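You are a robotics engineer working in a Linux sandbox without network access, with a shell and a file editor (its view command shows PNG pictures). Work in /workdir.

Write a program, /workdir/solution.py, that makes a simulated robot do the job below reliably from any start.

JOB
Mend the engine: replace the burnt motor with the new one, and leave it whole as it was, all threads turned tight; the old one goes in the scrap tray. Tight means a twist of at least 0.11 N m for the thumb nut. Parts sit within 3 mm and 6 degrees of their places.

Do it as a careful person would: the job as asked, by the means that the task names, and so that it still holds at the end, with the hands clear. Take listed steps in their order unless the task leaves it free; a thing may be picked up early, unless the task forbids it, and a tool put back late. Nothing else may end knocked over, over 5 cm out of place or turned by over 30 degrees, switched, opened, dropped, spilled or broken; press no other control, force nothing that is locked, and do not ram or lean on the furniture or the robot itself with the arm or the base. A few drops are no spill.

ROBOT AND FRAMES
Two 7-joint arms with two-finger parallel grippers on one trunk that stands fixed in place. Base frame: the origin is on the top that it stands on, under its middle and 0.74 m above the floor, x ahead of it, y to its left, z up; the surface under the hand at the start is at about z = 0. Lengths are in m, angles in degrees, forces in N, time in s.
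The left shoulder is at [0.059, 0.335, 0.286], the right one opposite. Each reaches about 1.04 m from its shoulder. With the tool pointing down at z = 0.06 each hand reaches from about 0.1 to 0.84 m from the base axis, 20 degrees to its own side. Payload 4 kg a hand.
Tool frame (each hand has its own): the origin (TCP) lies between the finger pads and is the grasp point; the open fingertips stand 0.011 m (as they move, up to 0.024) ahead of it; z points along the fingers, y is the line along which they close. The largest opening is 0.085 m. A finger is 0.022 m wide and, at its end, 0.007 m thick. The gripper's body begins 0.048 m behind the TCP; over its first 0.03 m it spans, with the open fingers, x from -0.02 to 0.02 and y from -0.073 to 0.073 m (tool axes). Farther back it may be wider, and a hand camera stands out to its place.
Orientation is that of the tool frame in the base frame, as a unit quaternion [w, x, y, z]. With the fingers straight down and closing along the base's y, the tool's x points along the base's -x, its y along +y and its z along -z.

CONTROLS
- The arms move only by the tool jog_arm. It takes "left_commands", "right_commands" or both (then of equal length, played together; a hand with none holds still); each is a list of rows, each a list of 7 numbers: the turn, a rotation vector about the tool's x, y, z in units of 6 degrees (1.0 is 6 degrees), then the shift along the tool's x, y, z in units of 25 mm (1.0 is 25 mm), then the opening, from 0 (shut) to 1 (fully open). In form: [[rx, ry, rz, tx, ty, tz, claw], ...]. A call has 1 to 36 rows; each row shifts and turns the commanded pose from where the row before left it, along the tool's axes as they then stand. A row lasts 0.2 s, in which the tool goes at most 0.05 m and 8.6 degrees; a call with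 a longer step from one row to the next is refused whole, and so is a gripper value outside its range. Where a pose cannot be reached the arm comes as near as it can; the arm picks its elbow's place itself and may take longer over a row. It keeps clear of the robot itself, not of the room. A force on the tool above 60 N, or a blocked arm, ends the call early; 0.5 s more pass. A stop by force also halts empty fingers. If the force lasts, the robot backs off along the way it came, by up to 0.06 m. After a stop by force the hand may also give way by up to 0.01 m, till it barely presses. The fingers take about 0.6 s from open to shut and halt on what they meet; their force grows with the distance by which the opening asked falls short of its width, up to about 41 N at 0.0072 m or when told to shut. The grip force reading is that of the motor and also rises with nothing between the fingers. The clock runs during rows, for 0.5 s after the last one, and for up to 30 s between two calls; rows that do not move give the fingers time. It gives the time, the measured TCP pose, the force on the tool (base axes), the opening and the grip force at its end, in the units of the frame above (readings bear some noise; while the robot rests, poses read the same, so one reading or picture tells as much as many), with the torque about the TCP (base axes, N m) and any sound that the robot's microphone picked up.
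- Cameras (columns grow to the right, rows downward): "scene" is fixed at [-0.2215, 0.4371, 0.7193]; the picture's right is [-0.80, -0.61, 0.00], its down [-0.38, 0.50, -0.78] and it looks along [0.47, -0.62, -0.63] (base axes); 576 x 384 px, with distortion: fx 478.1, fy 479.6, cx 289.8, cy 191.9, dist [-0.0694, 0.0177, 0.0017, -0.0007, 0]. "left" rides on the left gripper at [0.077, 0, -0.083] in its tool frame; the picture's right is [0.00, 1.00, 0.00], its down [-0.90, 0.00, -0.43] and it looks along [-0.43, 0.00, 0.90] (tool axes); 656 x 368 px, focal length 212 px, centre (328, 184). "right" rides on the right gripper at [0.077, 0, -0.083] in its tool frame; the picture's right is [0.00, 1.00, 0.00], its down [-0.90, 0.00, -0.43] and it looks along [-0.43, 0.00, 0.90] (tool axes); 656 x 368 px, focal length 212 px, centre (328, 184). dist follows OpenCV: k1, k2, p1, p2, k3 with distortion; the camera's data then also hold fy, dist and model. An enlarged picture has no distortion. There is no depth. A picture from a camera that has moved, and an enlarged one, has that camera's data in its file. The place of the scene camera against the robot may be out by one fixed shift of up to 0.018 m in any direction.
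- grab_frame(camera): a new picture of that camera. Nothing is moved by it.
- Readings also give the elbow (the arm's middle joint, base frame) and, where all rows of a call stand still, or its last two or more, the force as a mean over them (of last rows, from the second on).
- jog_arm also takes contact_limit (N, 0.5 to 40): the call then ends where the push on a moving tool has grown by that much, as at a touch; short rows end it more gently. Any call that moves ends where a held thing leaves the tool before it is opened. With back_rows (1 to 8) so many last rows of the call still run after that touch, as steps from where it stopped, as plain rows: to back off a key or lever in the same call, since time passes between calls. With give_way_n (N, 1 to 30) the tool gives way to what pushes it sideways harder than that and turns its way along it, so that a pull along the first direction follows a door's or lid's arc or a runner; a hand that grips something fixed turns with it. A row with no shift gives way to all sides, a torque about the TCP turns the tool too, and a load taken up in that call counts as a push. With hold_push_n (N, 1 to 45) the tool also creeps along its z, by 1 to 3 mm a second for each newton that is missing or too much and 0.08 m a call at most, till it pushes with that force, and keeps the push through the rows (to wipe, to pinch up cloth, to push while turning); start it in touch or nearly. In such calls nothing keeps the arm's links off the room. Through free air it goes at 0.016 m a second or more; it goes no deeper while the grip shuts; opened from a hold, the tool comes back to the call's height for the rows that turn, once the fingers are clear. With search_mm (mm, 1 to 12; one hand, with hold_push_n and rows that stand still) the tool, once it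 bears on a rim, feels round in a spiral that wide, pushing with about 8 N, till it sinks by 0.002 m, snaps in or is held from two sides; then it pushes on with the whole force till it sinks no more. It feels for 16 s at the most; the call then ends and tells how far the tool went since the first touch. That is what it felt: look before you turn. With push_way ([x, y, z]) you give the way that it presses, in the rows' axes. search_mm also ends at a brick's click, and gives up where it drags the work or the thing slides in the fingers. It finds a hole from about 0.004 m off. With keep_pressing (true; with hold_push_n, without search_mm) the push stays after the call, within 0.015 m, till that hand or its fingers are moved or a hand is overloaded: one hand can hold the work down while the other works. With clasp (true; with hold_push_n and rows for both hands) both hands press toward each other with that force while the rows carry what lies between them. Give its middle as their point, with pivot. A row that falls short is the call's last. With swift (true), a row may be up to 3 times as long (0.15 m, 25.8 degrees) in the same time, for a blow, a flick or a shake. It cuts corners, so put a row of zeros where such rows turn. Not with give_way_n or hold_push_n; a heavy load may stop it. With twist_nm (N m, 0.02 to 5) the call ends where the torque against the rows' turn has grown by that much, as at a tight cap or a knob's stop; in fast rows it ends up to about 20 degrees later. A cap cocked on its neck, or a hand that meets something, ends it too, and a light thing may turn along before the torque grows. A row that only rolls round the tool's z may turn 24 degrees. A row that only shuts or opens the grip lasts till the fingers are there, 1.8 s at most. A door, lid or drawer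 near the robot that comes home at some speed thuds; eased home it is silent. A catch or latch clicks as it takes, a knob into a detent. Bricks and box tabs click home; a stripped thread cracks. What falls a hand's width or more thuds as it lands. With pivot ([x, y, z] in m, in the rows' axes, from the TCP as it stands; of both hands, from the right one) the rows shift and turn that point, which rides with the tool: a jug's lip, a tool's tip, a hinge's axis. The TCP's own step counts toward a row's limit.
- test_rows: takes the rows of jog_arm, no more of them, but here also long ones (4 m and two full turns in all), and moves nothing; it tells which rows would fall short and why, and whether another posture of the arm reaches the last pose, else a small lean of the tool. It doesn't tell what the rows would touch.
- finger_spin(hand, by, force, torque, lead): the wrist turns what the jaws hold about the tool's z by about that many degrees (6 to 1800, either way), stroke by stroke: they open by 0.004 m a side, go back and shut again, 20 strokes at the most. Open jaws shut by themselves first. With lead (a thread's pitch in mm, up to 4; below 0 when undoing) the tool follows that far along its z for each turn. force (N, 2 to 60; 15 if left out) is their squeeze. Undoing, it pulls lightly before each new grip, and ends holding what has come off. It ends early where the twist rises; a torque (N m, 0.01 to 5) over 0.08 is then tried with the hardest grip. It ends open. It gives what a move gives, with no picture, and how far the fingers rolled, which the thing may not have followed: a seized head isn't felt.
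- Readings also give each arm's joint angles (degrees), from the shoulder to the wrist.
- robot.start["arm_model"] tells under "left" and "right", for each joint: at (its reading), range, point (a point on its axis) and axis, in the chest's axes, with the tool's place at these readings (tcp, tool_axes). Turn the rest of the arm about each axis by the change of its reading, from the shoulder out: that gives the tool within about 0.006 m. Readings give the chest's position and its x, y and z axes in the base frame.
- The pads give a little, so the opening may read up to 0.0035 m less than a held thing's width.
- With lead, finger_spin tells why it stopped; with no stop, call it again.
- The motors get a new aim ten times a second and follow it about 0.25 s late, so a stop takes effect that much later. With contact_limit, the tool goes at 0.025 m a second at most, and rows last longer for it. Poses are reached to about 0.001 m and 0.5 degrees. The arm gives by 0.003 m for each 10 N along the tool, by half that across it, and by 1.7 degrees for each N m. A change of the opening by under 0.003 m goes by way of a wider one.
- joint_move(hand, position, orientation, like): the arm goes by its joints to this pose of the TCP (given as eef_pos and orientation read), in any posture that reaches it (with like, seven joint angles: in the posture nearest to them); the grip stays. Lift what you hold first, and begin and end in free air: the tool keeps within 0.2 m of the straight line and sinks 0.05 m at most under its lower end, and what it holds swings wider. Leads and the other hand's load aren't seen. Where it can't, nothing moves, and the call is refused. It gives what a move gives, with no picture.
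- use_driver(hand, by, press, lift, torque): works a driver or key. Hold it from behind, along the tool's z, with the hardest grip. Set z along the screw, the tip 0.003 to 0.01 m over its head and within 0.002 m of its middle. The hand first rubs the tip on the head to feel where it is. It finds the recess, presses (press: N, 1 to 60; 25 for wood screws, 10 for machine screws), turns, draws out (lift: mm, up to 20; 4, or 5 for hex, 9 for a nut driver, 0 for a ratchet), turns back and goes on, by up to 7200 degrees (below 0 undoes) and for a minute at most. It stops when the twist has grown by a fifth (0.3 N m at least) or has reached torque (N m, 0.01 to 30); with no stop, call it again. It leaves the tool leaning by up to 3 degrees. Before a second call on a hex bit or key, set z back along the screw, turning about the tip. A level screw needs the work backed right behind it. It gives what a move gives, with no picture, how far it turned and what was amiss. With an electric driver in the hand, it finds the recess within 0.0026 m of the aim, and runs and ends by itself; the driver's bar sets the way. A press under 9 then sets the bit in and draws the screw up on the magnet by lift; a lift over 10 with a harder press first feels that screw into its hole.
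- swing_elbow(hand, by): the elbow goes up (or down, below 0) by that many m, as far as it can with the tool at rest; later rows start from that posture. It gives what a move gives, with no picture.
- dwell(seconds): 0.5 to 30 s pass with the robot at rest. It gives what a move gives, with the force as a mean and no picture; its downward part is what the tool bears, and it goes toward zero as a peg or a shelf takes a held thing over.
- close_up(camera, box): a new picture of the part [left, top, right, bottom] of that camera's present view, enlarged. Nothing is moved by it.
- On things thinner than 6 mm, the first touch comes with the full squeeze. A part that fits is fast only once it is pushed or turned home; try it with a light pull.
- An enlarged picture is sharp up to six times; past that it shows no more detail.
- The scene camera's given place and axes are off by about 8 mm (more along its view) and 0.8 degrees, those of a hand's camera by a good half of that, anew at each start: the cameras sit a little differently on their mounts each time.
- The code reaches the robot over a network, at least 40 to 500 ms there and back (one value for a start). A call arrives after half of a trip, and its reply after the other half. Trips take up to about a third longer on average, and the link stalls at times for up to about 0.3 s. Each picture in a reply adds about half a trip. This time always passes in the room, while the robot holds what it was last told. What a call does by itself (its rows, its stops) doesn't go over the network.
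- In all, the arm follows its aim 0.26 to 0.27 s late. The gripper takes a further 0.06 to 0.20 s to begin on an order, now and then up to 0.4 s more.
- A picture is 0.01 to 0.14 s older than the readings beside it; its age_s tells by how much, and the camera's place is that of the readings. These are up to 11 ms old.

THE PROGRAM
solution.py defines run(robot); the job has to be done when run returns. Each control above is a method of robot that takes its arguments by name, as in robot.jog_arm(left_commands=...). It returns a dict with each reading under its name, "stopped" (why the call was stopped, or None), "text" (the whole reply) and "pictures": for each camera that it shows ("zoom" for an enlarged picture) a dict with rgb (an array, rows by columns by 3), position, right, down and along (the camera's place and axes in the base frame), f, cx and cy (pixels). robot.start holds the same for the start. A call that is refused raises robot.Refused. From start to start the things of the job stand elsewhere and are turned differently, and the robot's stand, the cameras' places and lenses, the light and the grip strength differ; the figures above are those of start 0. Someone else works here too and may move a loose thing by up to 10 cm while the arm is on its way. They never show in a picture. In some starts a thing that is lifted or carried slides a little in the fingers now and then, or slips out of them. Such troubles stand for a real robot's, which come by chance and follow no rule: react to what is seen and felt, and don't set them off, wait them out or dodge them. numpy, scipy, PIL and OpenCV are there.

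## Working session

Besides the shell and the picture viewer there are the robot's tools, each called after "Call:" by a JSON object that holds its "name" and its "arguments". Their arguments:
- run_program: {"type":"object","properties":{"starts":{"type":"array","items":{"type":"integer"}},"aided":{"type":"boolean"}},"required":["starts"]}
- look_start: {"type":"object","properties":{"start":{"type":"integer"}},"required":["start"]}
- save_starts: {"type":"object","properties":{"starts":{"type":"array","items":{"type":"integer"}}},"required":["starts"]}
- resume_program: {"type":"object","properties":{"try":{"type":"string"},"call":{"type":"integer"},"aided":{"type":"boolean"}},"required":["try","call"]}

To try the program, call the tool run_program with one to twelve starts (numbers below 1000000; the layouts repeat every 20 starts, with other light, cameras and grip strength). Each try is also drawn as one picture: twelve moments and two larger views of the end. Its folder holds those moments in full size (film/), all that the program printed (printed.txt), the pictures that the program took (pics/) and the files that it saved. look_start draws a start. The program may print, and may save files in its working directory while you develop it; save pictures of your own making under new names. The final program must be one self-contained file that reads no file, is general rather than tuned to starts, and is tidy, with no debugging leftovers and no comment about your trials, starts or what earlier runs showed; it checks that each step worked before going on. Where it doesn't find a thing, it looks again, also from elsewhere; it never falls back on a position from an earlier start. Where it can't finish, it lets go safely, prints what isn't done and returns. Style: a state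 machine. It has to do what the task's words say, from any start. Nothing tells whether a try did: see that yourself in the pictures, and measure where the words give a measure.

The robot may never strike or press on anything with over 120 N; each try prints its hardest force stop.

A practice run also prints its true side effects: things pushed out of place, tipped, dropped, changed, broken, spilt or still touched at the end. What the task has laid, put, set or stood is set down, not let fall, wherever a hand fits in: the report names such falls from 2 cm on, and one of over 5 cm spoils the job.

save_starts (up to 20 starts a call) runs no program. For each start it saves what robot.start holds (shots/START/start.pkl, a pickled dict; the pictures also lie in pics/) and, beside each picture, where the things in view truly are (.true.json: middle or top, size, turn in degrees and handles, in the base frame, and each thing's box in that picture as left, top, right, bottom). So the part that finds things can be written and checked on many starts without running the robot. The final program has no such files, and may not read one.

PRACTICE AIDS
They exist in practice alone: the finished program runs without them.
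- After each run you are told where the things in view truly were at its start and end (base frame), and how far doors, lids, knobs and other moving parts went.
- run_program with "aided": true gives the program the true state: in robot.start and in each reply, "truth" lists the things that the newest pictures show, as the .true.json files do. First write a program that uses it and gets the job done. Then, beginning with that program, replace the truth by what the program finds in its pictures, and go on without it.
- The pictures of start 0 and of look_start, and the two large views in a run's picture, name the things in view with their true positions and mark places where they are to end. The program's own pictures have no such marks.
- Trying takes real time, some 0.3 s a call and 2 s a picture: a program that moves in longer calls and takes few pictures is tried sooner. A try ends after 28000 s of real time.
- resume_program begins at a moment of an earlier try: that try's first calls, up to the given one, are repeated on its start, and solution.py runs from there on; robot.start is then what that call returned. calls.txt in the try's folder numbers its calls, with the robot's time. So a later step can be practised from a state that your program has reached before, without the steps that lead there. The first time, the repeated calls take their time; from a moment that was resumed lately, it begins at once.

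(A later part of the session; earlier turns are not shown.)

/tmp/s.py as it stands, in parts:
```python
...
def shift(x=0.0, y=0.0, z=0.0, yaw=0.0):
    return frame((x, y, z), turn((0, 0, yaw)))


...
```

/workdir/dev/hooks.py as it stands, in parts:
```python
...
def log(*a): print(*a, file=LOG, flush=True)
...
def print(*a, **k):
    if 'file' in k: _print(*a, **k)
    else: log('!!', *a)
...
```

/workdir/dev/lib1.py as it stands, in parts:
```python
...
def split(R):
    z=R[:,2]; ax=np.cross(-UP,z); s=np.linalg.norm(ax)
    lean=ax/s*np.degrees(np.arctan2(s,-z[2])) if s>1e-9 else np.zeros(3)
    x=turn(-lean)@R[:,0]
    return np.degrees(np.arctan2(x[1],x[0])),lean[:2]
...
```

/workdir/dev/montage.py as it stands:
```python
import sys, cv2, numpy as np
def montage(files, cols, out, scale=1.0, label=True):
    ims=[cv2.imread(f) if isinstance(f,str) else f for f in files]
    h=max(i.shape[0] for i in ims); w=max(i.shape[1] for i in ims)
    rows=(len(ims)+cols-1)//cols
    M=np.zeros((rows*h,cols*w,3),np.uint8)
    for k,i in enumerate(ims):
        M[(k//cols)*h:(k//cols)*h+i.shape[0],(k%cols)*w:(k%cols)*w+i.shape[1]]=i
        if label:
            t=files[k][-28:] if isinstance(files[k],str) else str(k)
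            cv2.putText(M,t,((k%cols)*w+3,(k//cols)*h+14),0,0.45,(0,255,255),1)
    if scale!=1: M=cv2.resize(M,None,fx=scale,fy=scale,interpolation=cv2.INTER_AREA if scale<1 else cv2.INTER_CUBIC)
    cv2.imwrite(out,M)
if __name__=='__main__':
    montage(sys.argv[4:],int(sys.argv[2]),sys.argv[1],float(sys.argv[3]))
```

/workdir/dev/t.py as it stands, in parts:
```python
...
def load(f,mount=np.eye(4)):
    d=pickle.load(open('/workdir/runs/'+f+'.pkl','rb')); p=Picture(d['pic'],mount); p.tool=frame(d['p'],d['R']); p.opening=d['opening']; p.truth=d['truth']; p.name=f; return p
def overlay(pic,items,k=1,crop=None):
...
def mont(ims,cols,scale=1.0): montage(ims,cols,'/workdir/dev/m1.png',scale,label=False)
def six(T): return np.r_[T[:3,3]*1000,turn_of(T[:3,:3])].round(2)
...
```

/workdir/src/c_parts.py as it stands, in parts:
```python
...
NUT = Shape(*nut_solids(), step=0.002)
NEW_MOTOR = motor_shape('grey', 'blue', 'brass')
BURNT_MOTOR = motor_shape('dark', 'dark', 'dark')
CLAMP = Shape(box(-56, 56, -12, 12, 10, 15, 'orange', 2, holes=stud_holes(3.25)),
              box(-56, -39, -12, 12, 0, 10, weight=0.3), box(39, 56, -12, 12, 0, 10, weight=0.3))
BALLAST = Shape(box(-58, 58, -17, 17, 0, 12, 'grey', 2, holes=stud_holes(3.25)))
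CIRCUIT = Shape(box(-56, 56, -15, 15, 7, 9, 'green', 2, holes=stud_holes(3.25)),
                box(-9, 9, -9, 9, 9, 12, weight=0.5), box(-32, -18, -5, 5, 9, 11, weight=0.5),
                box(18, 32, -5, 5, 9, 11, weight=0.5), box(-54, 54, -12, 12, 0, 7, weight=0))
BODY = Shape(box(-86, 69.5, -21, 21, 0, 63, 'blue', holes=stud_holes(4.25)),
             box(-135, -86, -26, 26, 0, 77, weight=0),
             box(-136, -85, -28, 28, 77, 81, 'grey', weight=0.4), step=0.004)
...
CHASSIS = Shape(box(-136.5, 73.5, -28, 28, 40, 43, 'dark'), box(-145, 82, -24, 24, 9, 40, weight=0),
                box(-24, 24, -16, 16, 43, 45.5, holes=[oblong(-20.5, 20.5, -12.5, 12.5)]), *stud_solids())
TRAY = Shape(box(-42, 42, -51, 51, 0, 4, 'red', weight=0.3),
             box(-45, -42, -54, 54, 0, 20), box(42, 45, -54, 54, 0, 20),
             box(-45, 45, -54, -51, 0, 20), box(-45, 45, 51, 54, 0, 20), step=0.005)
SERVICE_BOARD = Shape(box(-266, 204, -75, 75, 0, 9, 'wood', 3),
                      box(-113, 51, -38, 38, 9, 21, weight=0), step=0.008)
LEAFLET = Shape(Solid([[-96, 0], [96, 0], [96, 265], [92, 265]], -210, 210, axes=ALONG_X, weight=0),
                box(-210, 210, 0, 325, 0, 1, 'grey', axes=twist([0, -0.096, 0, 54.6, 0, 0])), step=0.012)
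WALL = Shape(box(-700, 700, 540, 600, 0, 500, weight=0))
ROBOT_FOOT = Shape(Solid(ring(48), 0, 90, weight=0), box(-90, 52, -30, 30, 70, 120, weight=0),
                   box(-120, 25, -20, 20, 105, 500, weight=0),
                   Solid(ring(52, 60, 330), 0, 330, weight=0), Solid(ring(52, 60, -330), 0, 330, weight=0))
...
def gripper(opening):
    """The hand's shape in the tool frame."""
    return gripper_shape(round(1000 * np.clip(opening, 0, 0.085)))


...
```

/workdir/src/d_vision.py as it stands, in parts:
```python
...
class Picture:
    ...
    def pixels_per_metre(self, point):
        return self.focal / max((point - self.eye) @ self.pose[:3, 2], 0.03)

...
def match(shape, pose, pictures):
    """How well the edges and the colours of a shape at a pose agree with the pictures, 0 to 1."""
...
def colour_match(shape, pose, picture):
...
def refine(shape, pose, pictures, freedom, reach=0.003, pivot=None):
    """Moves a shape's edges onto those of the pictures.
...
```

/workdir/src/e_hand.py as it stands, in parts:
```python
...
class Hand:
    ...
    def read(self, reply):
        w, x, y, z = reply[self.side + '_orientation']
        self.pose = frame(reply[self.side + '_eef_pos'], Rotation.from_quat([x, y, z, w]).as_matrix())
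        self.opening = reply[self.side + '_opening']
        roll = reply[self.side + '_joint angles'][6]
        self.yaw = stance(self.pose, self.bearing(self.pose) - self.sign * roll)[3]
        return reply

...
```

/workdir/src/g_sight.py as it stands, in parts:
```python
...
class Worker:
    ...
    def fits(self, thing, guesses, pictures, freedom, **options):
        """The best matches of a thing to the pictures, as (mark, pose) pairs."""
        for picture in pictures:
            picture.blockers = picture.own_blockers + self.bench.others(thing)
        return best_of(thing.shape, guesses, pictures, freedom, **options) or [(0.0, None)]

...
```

```bash
cd /workdir && cat >> dev/t.py <<'E'
def loadm(run,n):
    d=pickle.load(open(f'/workdir/runs/{run}/p{n}.pkl','rb')); p=load(f'{run}/p{n}',d['mount']); p.blockers=p.own_blockers=[(gripper(p.opening),p.tool)]; return p
SH={'body':BODY,'clamp':CLAMP,'ballast block':BALLAST,'circuit board':CIRCUIT,'front nut':NUT,'rear nut':NUT,'new motor':NEW_MOTOR,'burnt motor':BURNT_MOTOR,'chassis':CHASSIS,'scrap tray':TRAY,'service board':SERVICE_BOARD,'leaflet':LEAFLET,'wall':WALL,'robot':ROBOT_FOOT}
def fitsof(run): return pickle.load(open(f'/workdir/runs/{run}/fits.pkl','rb'))
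def picsof(run,f):
    P=[loadm(run,n) for n in f['pics']]
    for p in P: p.blockers=p.own_blockers+[(SH[k],v) for k,v in f['poses'].items() if v is not None and k not in (f['name'],f['held'])]
    return P
def show(run,n,k=0):
    f=[f for f in fitsof(run) if f['pics'][-1]==n][-1]
    return [overlay(p,[(SH[f['name']],f['found'][k][1])] if f['found'][k][1] is not None else []) for p in picsof(run,f)]
E
cat > dev/x1.py <<'E'
exec(open('/workdir/dev/t.py').read())
ims=show('014_start13',560)
for r in ('014_start1','014_start6'):
    f=[f for f in fitsof(r) if f['who']=='inspect'][0]; ims+=show(r,f['pics'][-1])
mont(ims,2)
E
python3 dev/x1.py
```

```text
(no output)
```

View /workdir/dev/m1.png

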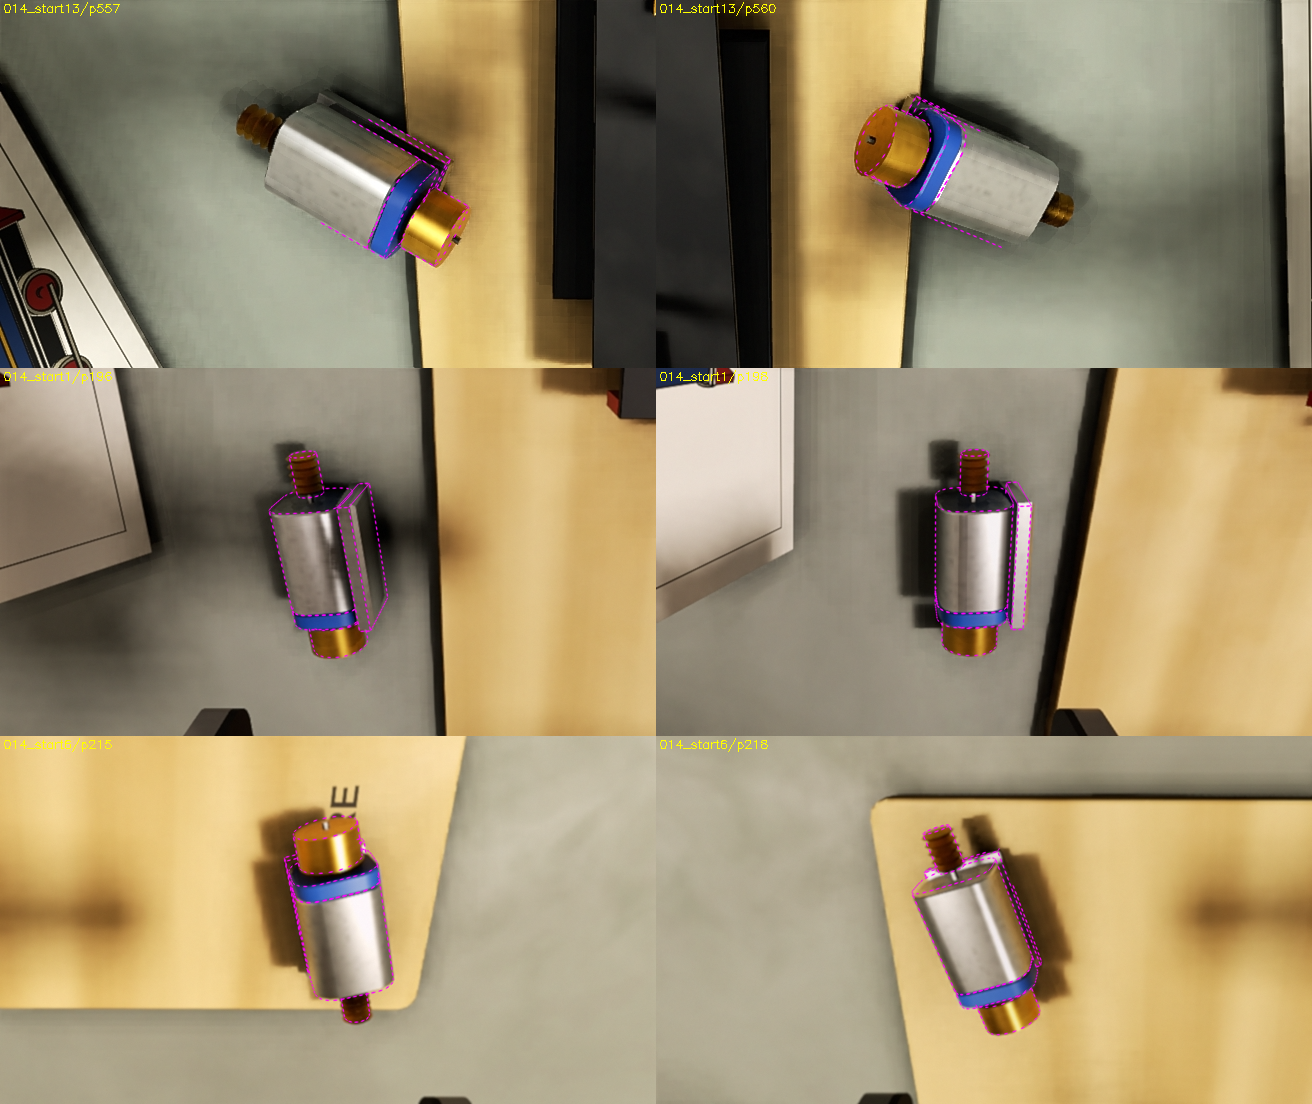

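```bash
cd /workdir && cat > dev/x1.py <<'E'
exec(open('/workdir/dev/t.py').read())
ims=[]
for s in (13,17,8,4):
    r=f'014_start{s}'; f=fitsof(r)[0]; p=picsof(r,f)[0]; p.pose=p.given@pickle.load(open(f'runs/{r}/p16.pkl','rb'))['mount']; p.blockers=p.own_blockers
    T=f['poses']['leaflet']; print(s,six(T),match(LEAFLET,T,[p]),[t for t in p.truth if 'leaf' in t['name']])
    ims.append(overlay(p,[(LEAFLET,T)]))
mont(ims,2)
E
python3 dev/x1.py
```

```text
13 [351.7  112.69  -0.01  -0.01   0.   -89.71] 0.4829110731511255 [{'name': 'engine leaflet', 'centre': [0.463, 0.074, 0.133], 'size': [0.42, 0.193, 0.265], 'yaw': -74.0, 'tilt': 0, 'foot_top_z': [0.0, 0.265]}]Traceback (most recent call last):
  File "/workdir/dev/x1.py", line 4, in <module>
    r=f'014_start{s}'; f=fitsof(r)[0]; p=picsof(r,f)[0]; p.pose=p.given@pickle.load(open(f'runs/{r}/p16.pkl','rb'))['mount']; p.blockers=p.own_blockers
                                                                                    ~~~~^^^^^^^^^^^^^^^^^^^^^^^^^^
FileNotFoundError: [Errno 2] No such file or directory: 'runs/014_start17/p16.pkl'
```

View /workdir/dev/m1.png

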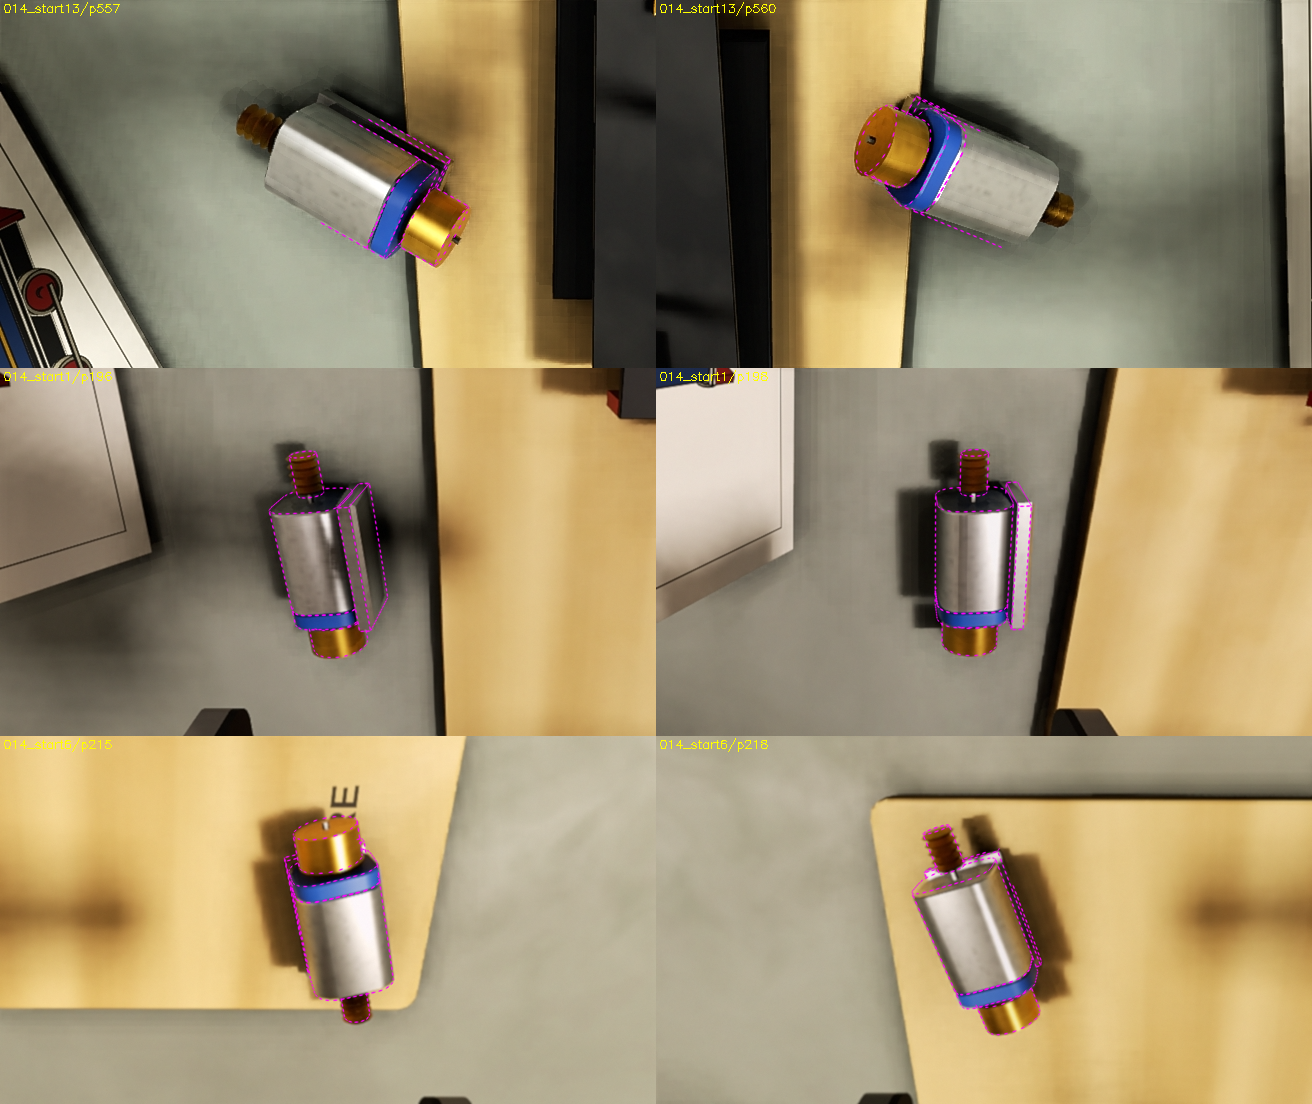

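```bash
cd /workdir && cat > dev/x1.py <<'E'
exec(open('/workdir/dev/t.py').read())
ims=[]
for s in (13,17,8,4,1,6):
    r=f'014_start{s}'; F=fitsof(r); f=F[0]; p=picsof(r,f)[0]; p.pose=p.given@pickle.load(open(f'runs/{r}/p{F[3]["pics"][0]}.pkl','rb'))['mount']; p.blockers=p.own_blockers
    T=f['poses']['leaflet']; t=[t for t in p.truth if 'leaf' in t['name']][0]; TT=shift(*t['centre'][:2],0,t['yaw']); print(s,six(T),match(LEAFLET,T,[p]),six(TT),match(LEAFLET,refine(LEAFLET,TT,[p],(10, 10, 1, 0.3, 0.3, 3),0.005),[p]))
    ims.append(overlay(p,[(LEAFLET,T)]))
mont(ims[:4],2)
E
python3 dev/x1.py
```

```text
13 [351.7  112.69  -0.01  -0.01   0.   -89.71] 0.4829110731511255 [463.  74.   0.   0.   0. -74.] 0.7267970002952217
17 [353.91 116.36  -0.01  -0.01   0.   -90.06] 0.5432462568913103 [457.  83.   0.   0.   0. -76.] 0.6918507154898355
8 [353.63 -60.52   0.01  -0.01  -0.04 -89.86] 0.5426759919005849 [472. -27.   0.  -0.  -0. -91.] 0.7234568140990543
4 [ 426.18 -101.69    0.08   -0.04   -0.07  -98.04] 0.6829725816858228 [ 423. -104.    0.   -0.   -0.  -98.] 0.6829371877209155
1 [442.14  -5.01   0.06  -0.02  -0.05 -90.91] 0.7061279803498947 [440.  -9.   0.  -0.  -0. -91.] 0.7064007977817977
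6 [ 353.36 -111.95   -0.     -0.02   -0.03  -89.83] 0.5435335015415083 [462. -96.   0.   0.   0. -87.] 0.7021414243650198
```

View /workdir/dev/m1.png

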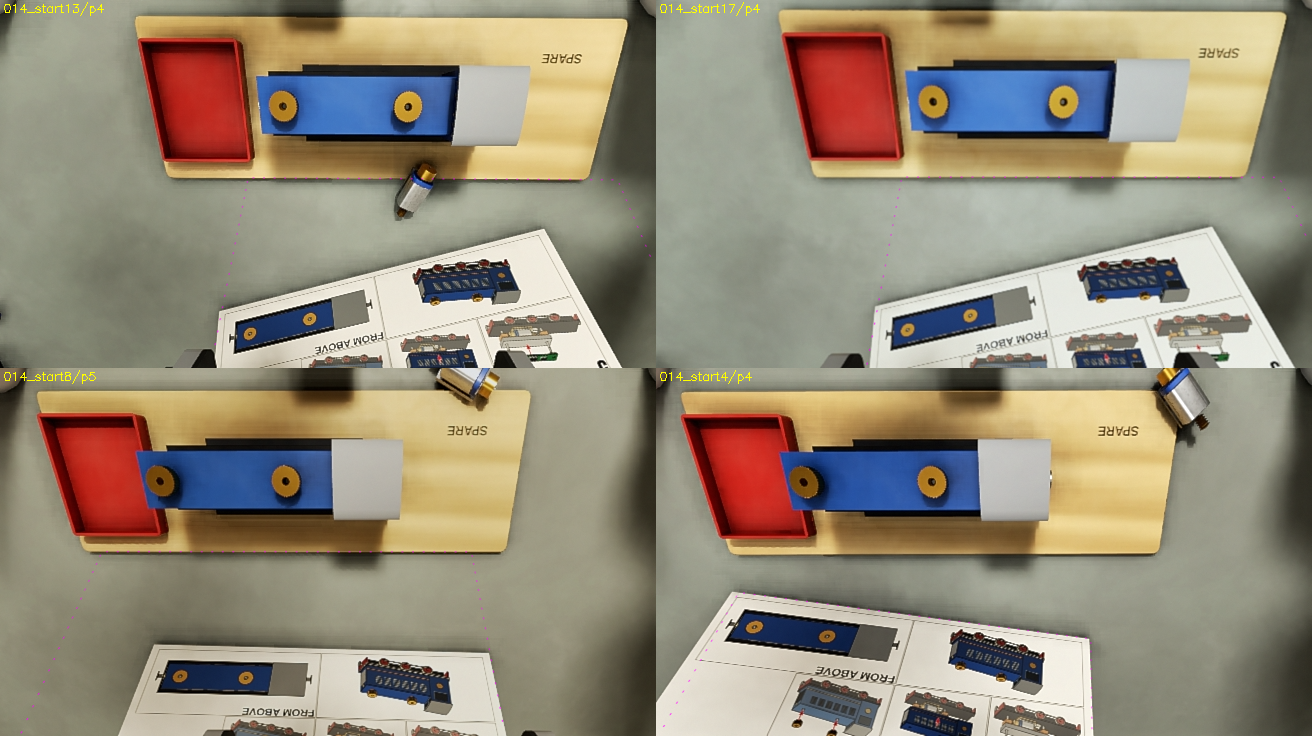

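```bash
cd /workdir && cat > dev/x1.py <<'E'
exec(open('/workdir/dev/t.py').read())
ims=[]
for n in (229,249,261,263): ims+=show('014_start8',n if n!=263 else 265)[:1]
r='014_start4'; F=[f for f in fitsof(r) if f['name']=='ballast block' and f['who'] in('sightings','inspect')]
for f in F: ims+=show(r,f['pics'][-1])[:1]
mont(ims,2)
E
python3 dev/x1.py; grep -h "FIT \(si\|in\).*\(ballast\|body\)" runs/014_start{4,8}/log.txt | cut -c1-170 | head -8; grep -h -B3 "held thing left" runs/014_start4/log.txt | cut -c1-200
```

```text
  FIT sightings ballast block pics [282] n 1059440 marks [0.66, 0.66, 0.26, 0.25] [346.2 200.7   6. ] yaw 90.6 tilt 0.1 | ERR [0.2 0.7 0. ] true yaw -90.0 tilt 0 cpu 14.6
  FIT inspect ballast block pics [284, 286] n 12410 marks [0.83, 0.83, 0.83, 0.46] [345.8 200.1   6.1] yaw 90.3 tilt 0.5 | ERR [-0.2  0.1  0.1] true yaw -90.0 tilt 0 cpu 
  FIT sightings body pics [130] n 674880 marks [0.83, 0.83, 0.54, 0.48] [626.4 375.9  42.2] yaw -91.6 tilt 0.3 | ERR [0.4 0.9 0.2] true yaw -92.0 tilt 0 cpu 9.5
  FIT inspect body pics [132, 134] n 35040 marks [0.8, 0.72, 0.54, 0.49] [627.  375.6  42.8] yaw -92.2 tilt 3.1 | ERR [1.  0.6 0.8] true yaw -92.0 tilt 0 cpu 1.9
  FIT sightings ballast block pics [163] n 947580 marks [0.63, 0.58, 0.53, 0.51] [269.6  10.3  33.8] yaw -89.8 tilt 0.0 | ERR [-7.4 27.3 27.8] true yaw -95.0 tilt 0 cpu 1
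  FIT inspect ballast block pics [165, 167] n 12410 marks [0.48, 0.46, 0.45, 0.45] [270.6   8.2  21.3] yaw -91.2 tilt 12.6 | ERR [-6.4 25.2 15.3] true yaw -95.0 tilt 0 cp
  FIT sightings ballast block pics [345] n 691745 marks [0.71, 0.68, 0.66, 0.66] [272.4 -15.6  26. ] yaw -91.4 tilt 0.0 | ERR [-4.6  1.4 20. ] true yaw -95.0 tilt 0 cpu 9
  FIT inspect ballast block pics [347, 349] n 12410 marks [0.55, 0.51, 0.51, 0.45] [274.8 -21.7  22.2] yaw -94.9 tilt 18.1 | ERR [-2.2 -4.7 16.2] true yaw -95.0 tilt 0 cp
    #277 538.2 l 3r w0 {'contact_limit': 7} at [462.9 378.2  41. ] [-89.9   0.5  -0.3] f[-0.3, -0.5, -3.5] tz-0.02 o34.0 q7 91.3 
  HOLD 0.034 True [ 0.1  0.  26.1] [ 0.  0. -0.]
FIT ballast block #277 t 538.2
    #278 541.4 l 17r w0  at [274.8  90.2 155.7] [-90.    0.4  -0.1] f[0.6, 0.6, 0.3] tz-0.02 o0.0 q7 37.9 stopped in row 13 (left hand): the held thing left the tool; 
!! FIT, ballast block: the hand did not get there (stopped in row 13 (left hand): the held thing left the tool; the commanded pose is now the measured one)
```

View /workdir/dev/m1.png

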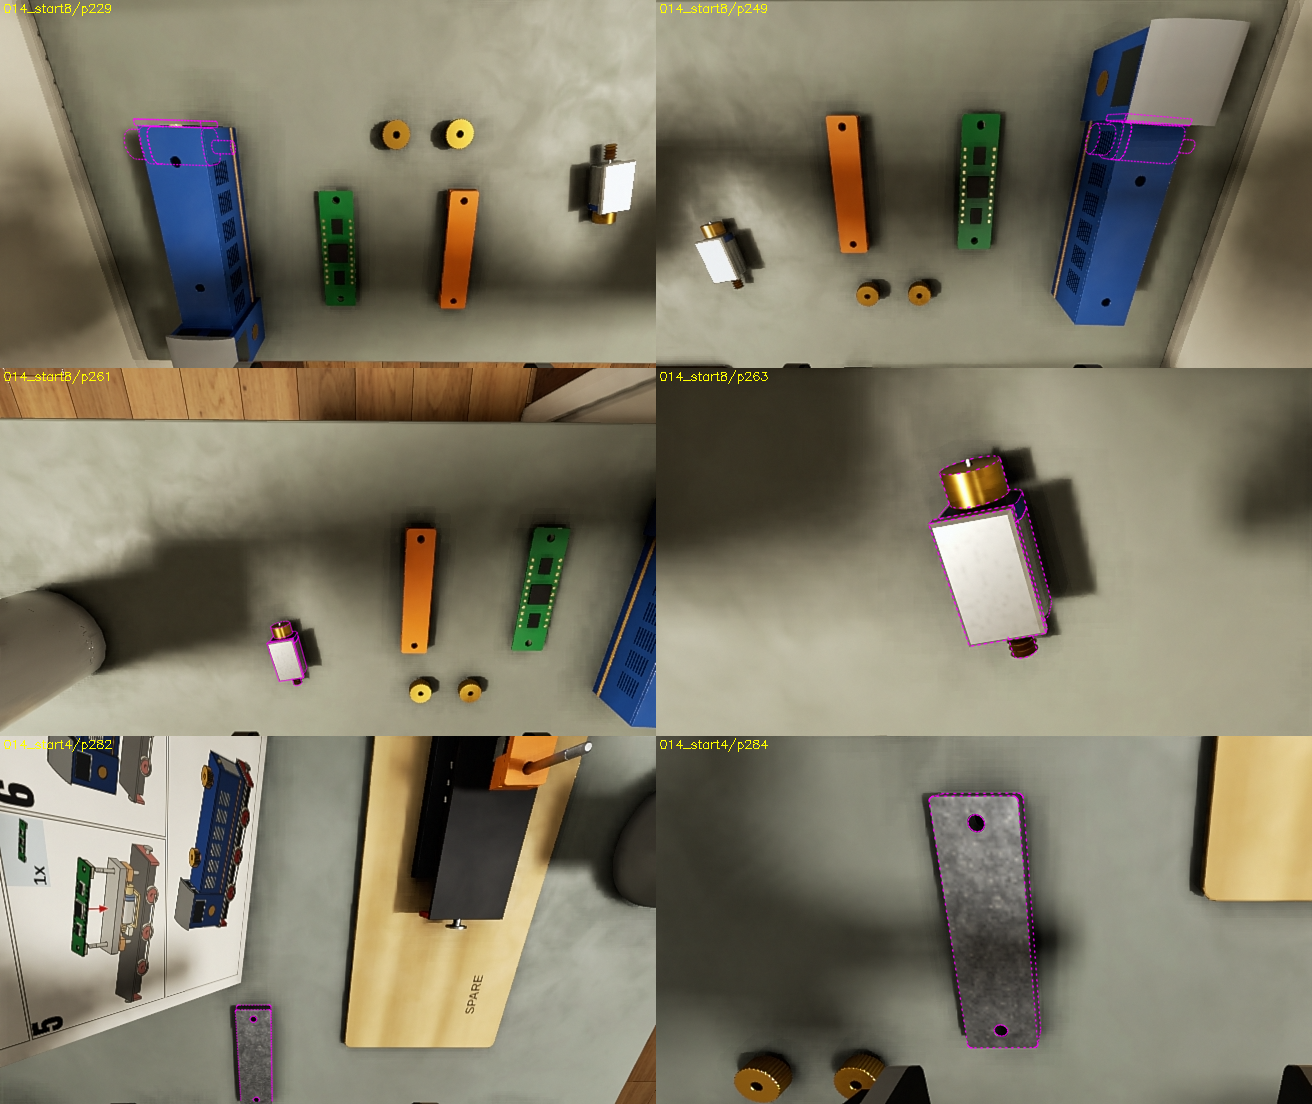

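```bash
cd /workdir && cat > dev/held.py <<'E'
import sys,re,glob
for d in sorted(sum((glob.glob(f'/workdir/runs/{a}*') for a in sys.argv[1:]),[])):
    for l in open(d+'/log.txt'):
        m=re.match(r'  HELD (.*) stayed (\w+) ready (\w+) \| was .*tilt ([\d.]+) \| ERR \[(.*?)\] true yaw (\S+) tilt (\d+) \| now +ERR \[(.*?)\]',l)
        if m:
            a=[float(v) for v in m[5].split()]; b=[float(v) for v in m[8].split()]
            if m[2]=='False' or max(map(abs,a+b))>1.7 or abs(float(m[4])-int(m[7]))>2.5: print(d.split('/')[-1],m[1],'stayed',m[2],'ready',m[3],'tilt',m[4],m[7],'was',a,'now',b)
E
python3 dev/held.py 014 | grep -v "start4\|start8"; grep -h "FIT confirm" runs/014*/log.txt | python3 -c "
import sys,re,collections
D=collections.defaultdict(list)
for l in sys.stdin:
    m=re.match(r'  FIT confirm (.*) pics (\[.*?\]) n \d+ marks \[([\d.]+).*ERR \[(.*?)\]',l)
    if m: D[m[1],m[2].count(',')+1].append((float(m[3]),max(abs(float(v)) for v in m[4].split())))
for k,v in sorted(D.items()): print(k,len(v),'marks',min(a for a,_ in v),max(a for a,_ in v),'worst err',max(b for _,b in v))
"; awk '/^FIT (cla|bod|rea)/,/^(MEASURE|SCREW)/' runs/014_start6/log.txt | grep "#" | cut -c1-150;  awk '/^SCREW_DOWN rea/,/^MEASURE/' runs/014_start6/log.txt | grep "twist\|spin\|TIGH" | cut -c1-330
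```

```text
014_start1 new motor stayed False ready False tilt 90.1 83 was [-0.2, -0.0, -0.2] now [-0.9, -0.5, -1.2]
014_start1 new motor stayed True ready False tilt 90.4 80 was [-0.8, -0.2, -0.8] now [-0.5, -0.0, -0.7]
014_start1 new motor stayed False ready False tilt 0.5 0 was [-0.2, -0.5, 0.2] now [-0.9, -1.2, -2.7]
014_start1 new motor stayed True ready False tilt 1.7 0 was [-0.9, -0.2, -2.1] now [-0.6, -0.2, -2.4]
014_start17 rear nut stayed True ready True tilt 0.1 0 was [-0.4, -1.8, -1.6] now [-0.3, -1.5, -1.6]
('ballast block', 1) 16 marks 0.75 0.94 worst err 1.3
('ballast block', 2) 4 marks 0.89 0.91 worst err 1.1
('body', 1) 15 marks 0.73 0.9 worst err 1.0
('body', 2) 8 marks 0.57 0.77 worst err 1.4
('burnt motor', 1) 12 marks 0.57 0.74 worst err 1.6
('burnt motor', 2) 4 marks 0.54 0.63 worst err 1.4
('chassis', 2) 38 marks 0.57 0.91 worst err 1.2
('circuit board', 1) 16 marks 0.71 0.81 worst err 1.1
('circuit board', 2) 4 marks 0.67 0.72 worst err 0.7
('clamp', 1) 17 marks 0.86 0.95 worst err 1.2
('clamp', 2) 5 marks 0.84 0.86 worst err 1.2
('front nut', 1) 16 marks 0.45 0.8 worst err 0.7
('front nut', 2) 8 marks 0.36 0.66 worst err 1.0
('new motor', 1) 24 marks 0.47 0.69 worst err 2.1
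('new motor', 2) 5 marks 0.56 0.62 worst err 2.0
('rear nut', 1) 16 marks 0.4 0.8 worst err 1.1
('rear nut', 2) 8 marks 0.37 0.59 worst err 0.9
('scrap tray', 1) 6 marks 0.71 0.79 worst err 1.8
('scrap tray', 2) 4 marks 0.56 0.64 worst err 2.5
('service board', 1) 6 marks 0.69 0.73 worst err 1.7
FIT clamp #280 t 557.2
    #281 561.5 l 16r w0  at [177.7 -82.  159.5] [-89.4  -0.1   0.1] f[-0.5, -0.5, -0.9] tz0.01 o23.7 q7 0.3 
    #283 563.1 l 2r w0 {'contact_limit': 5} at [180.  -82.  151.9] [-89.4  -0.1   0.1] f[0.1, 0.0, -0.2] tz-0.02 o23.7 q7 0.2 
    #284 564.1 l 1r w0  at [178.4 -81.7 152. ] [-89.3  -0.5  -0.3] f[0.4, 0.1, 0.1] tz-0.02 o23.7 q7 -0.3 
    #285 565.0 l 1r w0  at [178.9 -82.5 152.1] [-89.4  -0.1   0.1] f[0.6, -0.4, -0.5] tz0.0 o23.7 q7 0.1 
    #286 565.9 l 1r w0  at [179.5 -81.3 150.6] [-89.4  -0.1   0.1] f[-0.7, 0.1, 0.2] tz0.02 o23.7 q7 0.1 
    #287 566.8 l 1r w0  at [179.7 -81.3 152.2] [-89.4  -0.5  -0.3] f[0.9, -1.0, 0.1] tz-0.04 o23.7 q7 -0.2 
    #288 572.1 l 22r w0 {'contact_limit': 5} at [180.4 -81.6  91.2] [-89.4  -0.5  -0.2] f[-0.9, -0.3, 0.4] tz0.03 o23.7 q7 -3.5 stopped in row 22 (lef
    #289 573.4 l 1r w40  at [180.8 -81.2  91. ] [-89.7  -0.5  -0.2] f[-0.4, 1.3, 0.2] tz0.0 o39.7 q7 -3.1 
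MEASURE clamp #289 t 573.4
FIT body #347 t 684.6
    #348 690.5 l 21r w0  at [178.8 -52.4 188.1] [-89.4  -0.3  -0.3] f[-0.3, -0.8, -1.2] tz0.0 o42.4 q7 -1.1 
    #350 692.3 l 2r w0 {'contact_limit': 5} at [178.9 -49.4 180.3] [-88.7   0.   -0. ] f[-0.3, 0.3, -2.2] tz-0.03 o42.4 q7 -1.6 
    #351 693.2 l 1r w0  at [178.  -51.3 181.1] [-88.9  -0.5   0.3] f[-0.3, 0.1, -3.0] tz0.0 o42.4 q7 -1.3 
    #352 694.9 l 1r w0  at [178.5 -51.5 180.6] [-88.8  -0.3  -0.2] f[-1.1, 0.2, -1.8] tz0.06 o42.4 q7 -1.9 
    #353 695.8 l 1r w0  at [179.3 -50.9 181. ] [-88.8  -0.3  -0.2] f[0.6, 0.5, -2.0] tz-0.01 o42.4 q7 -1.7 
    #354 702.0 l 27r w0 {'contact_limit': 5} at [179.3 -52.2 104.5] [-88.9  -0.1  -0.1] f[0.1, 0.6, -1.4] tz-0.04 o42.4 q7 -7.4 stopped in row 27 (lef
    #355 703.1 l 1r w58  at [179.4 -52.3 104.5] [-88.9  -0.1  -0.1] f[0.2, 0.2, -0.4] tz-0.03 o58.2 q7 -7.4 
MEASURE body #355 t 703.1
FIT rear nut #367 t 721.9
    #368 728.7 l 26r w0  at [178.2 -33.  153. ] [-262.1   -0.2    0.2] f[0.1, -0.5, -0.7] tz-0.04 o21.6 q7 -169.8 
    #369 730.4 l 1r w0  at [178.6 -36.  156.1] [-261.6   -0.2    0.1] f[-0.1, -0.9, 0.3] tz0.03 o21.6 q7 -168.7 
    #371 732.1 l 2r w0 {'contact_limit': 5} at [178.  -33.6 144.1] [-262.1   -0.4   -0.1] f[0.2, 0.0, -0.3] tz0.01 o21.6 q7 -166.3 
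    #372 733.1 l 1r w0  at [178.8 -35.4 147.1] [-261.6   -0.     0.2] f[0.1, 0.1, 0.2] tz-0.02 o21.6 q7 -166.5 
    #373 734.0 l 1r w0  at [178.  -34.4 146.8] [-262.1   -0.5   -0.2] f[-0.2, 0.4, -0.4] tz-0.01 o21.6 q7 -166.4 
    #374 736.0 l 5r w0 {'contact_limit': 5} at [178.5 -34.1 137.4] [-262.1   -0.4   -0.1] f[-0.4, 0.1, -0.4] tz0.0 o21.6 q7 -166.2 stopped in row 5 (l
    #375 745.4 l 23r w0 {'twist_nm': 0.08, 'hold_push_n': 3} at [178.6 -34.1 135.7] [-241.8   -0.5    0. ] f[-0.3, 2.5, 2.6] tz0.0 o21.6 q7 116.4 
SCREW_DOWN rear nut #375 t 745.4
    #381 764.8 l 23r w15 {'twist_nm': 0.08, 'hold_push_n': 3} at [178.6 -34.4 135.4] [-242.3    0.1   -0.1] f[-0.7, 1.0, 3.1] tz0.03 o21.6 q7 155.0 
    #385 779.0 l 23r w15 {'twist_nm': 0.08} at [178.3 -34.  133.9] [-242.3    0.    -0. ] f[-0.1, 1.0, -0.2] tz0.01 o21.8 q7 131.3 
    #389 793.2 l 23r w15 {'twist_nm': 0.08} at [179.5 -33.6 133.3] [-241.8    0.    -0.2] f[1.6, 2.7, -0.3] tz0.03 o21.4 q7 129.9 
    #393 807.8 l 23r w15 {'twist_nm': 0.08} at [177.8 -32.8 132.6] [-241.7   -0.1    0.1] f[-0.8, -1.2, -4.7] tz0.03 o21.3 q7 130.7 
    #398 823.8 l 23r w15 {'twist_nm': 0.08} at [180.3 -33.6 131.8] [-242.1   -0.1    0.1] f[0.3, 3.6, 0.1] tz-0.03 o21.8 q7 130.3 
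    #404 837.5 l 23r w15 {'twist_nm': 0.08} at [178.9 -32.2 132.5] [-33.2  -0.   -0.1] f[0.6, 0.6, 0.8] tz-0.08 o21.7 q7 -19.9 stopped in row 10 (left hand): the torque grew by the amount asked; 
TIGHTEN rear nut #404 t 837.5
    #409 854.6 spin ['fingers rolled: 10.0', 'strokes: 2', 'stopped: the twist at the wrist rose to the torque asked for'] [0.1789, -0.032, 0.1315] 0.033
```

```bash
cd /workdir && cat > dev/x1.py <<'E'
exec(open('/workdir/dev/t.py').read())
L=[]
for r in sorted(glob.glob('runs/014*')):
    r=r[5:]
    L+=[(f['found'][0][0],r,f) for f in fitsof(r) if 'nut' in f['name'] and (f['who']=='confirm')]
L.sort(key=lambda a:a[0]); ims=[]
for m,r,f in L[:8]:
    T=f['found'][0][1]
    for p in picsof(r,f):
        c=colour_match(NUT,T,p); print(p.name,round(m,2),'edge %.2f colour %.2f'%(match(NUT,T,[p])/(0.2+0.8*c),c),round(p.pixels_per_metre(T[:3,3])/1000,1))
        k=4500/p.pixels_per_metre(T[:3,3]); q=overlay(p,[(NUT,T)],k,(170,170)); ims.append(q)
mont(ims[:14],7)
E
python3 dev/x1.py
```

```text
014_start17/p1413 0.36 edge 0.70 colour 0.11 4.9
014_start17/p1415 0.36 edge 0.81 colour 0.56 4.8
014_start17/p1362 0.37 edge 0.68 colour 0.20 4.9
014_start17/p1364 0.37 edge 0.79 colour 0.53 4.9
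014_start4/p453 0.39 edge 0.72 colour 0.22 4.8
014_start4/p455 0.39 edge 0.72 colour 0.63 4.9
014_start1/p461 0.4 edge 0.83 colour 0.40 2.8
014_start1/p463 0.4 edge 0.81 colour 0.31 2.7
014_start17/p67 0.4 edge 0.83 colour 0.35 6.4
014_start1/p457 0.41 edge 0.66 colour 0.29 4.8
014_start1/p459 0.41 edge 0.79 colour 0.59 4.9
014_start4/p399 0.41 edge 0.64 colour 0.30 4.9
014_start4/p401 0.41 edge 0.77 colour 0.63 4.8
014_start6/p475 0.42 edge 0.79 colour 0.19 4.8
014_start6/p477 0.42 edge 0.79 colour 0.65 4.9
```

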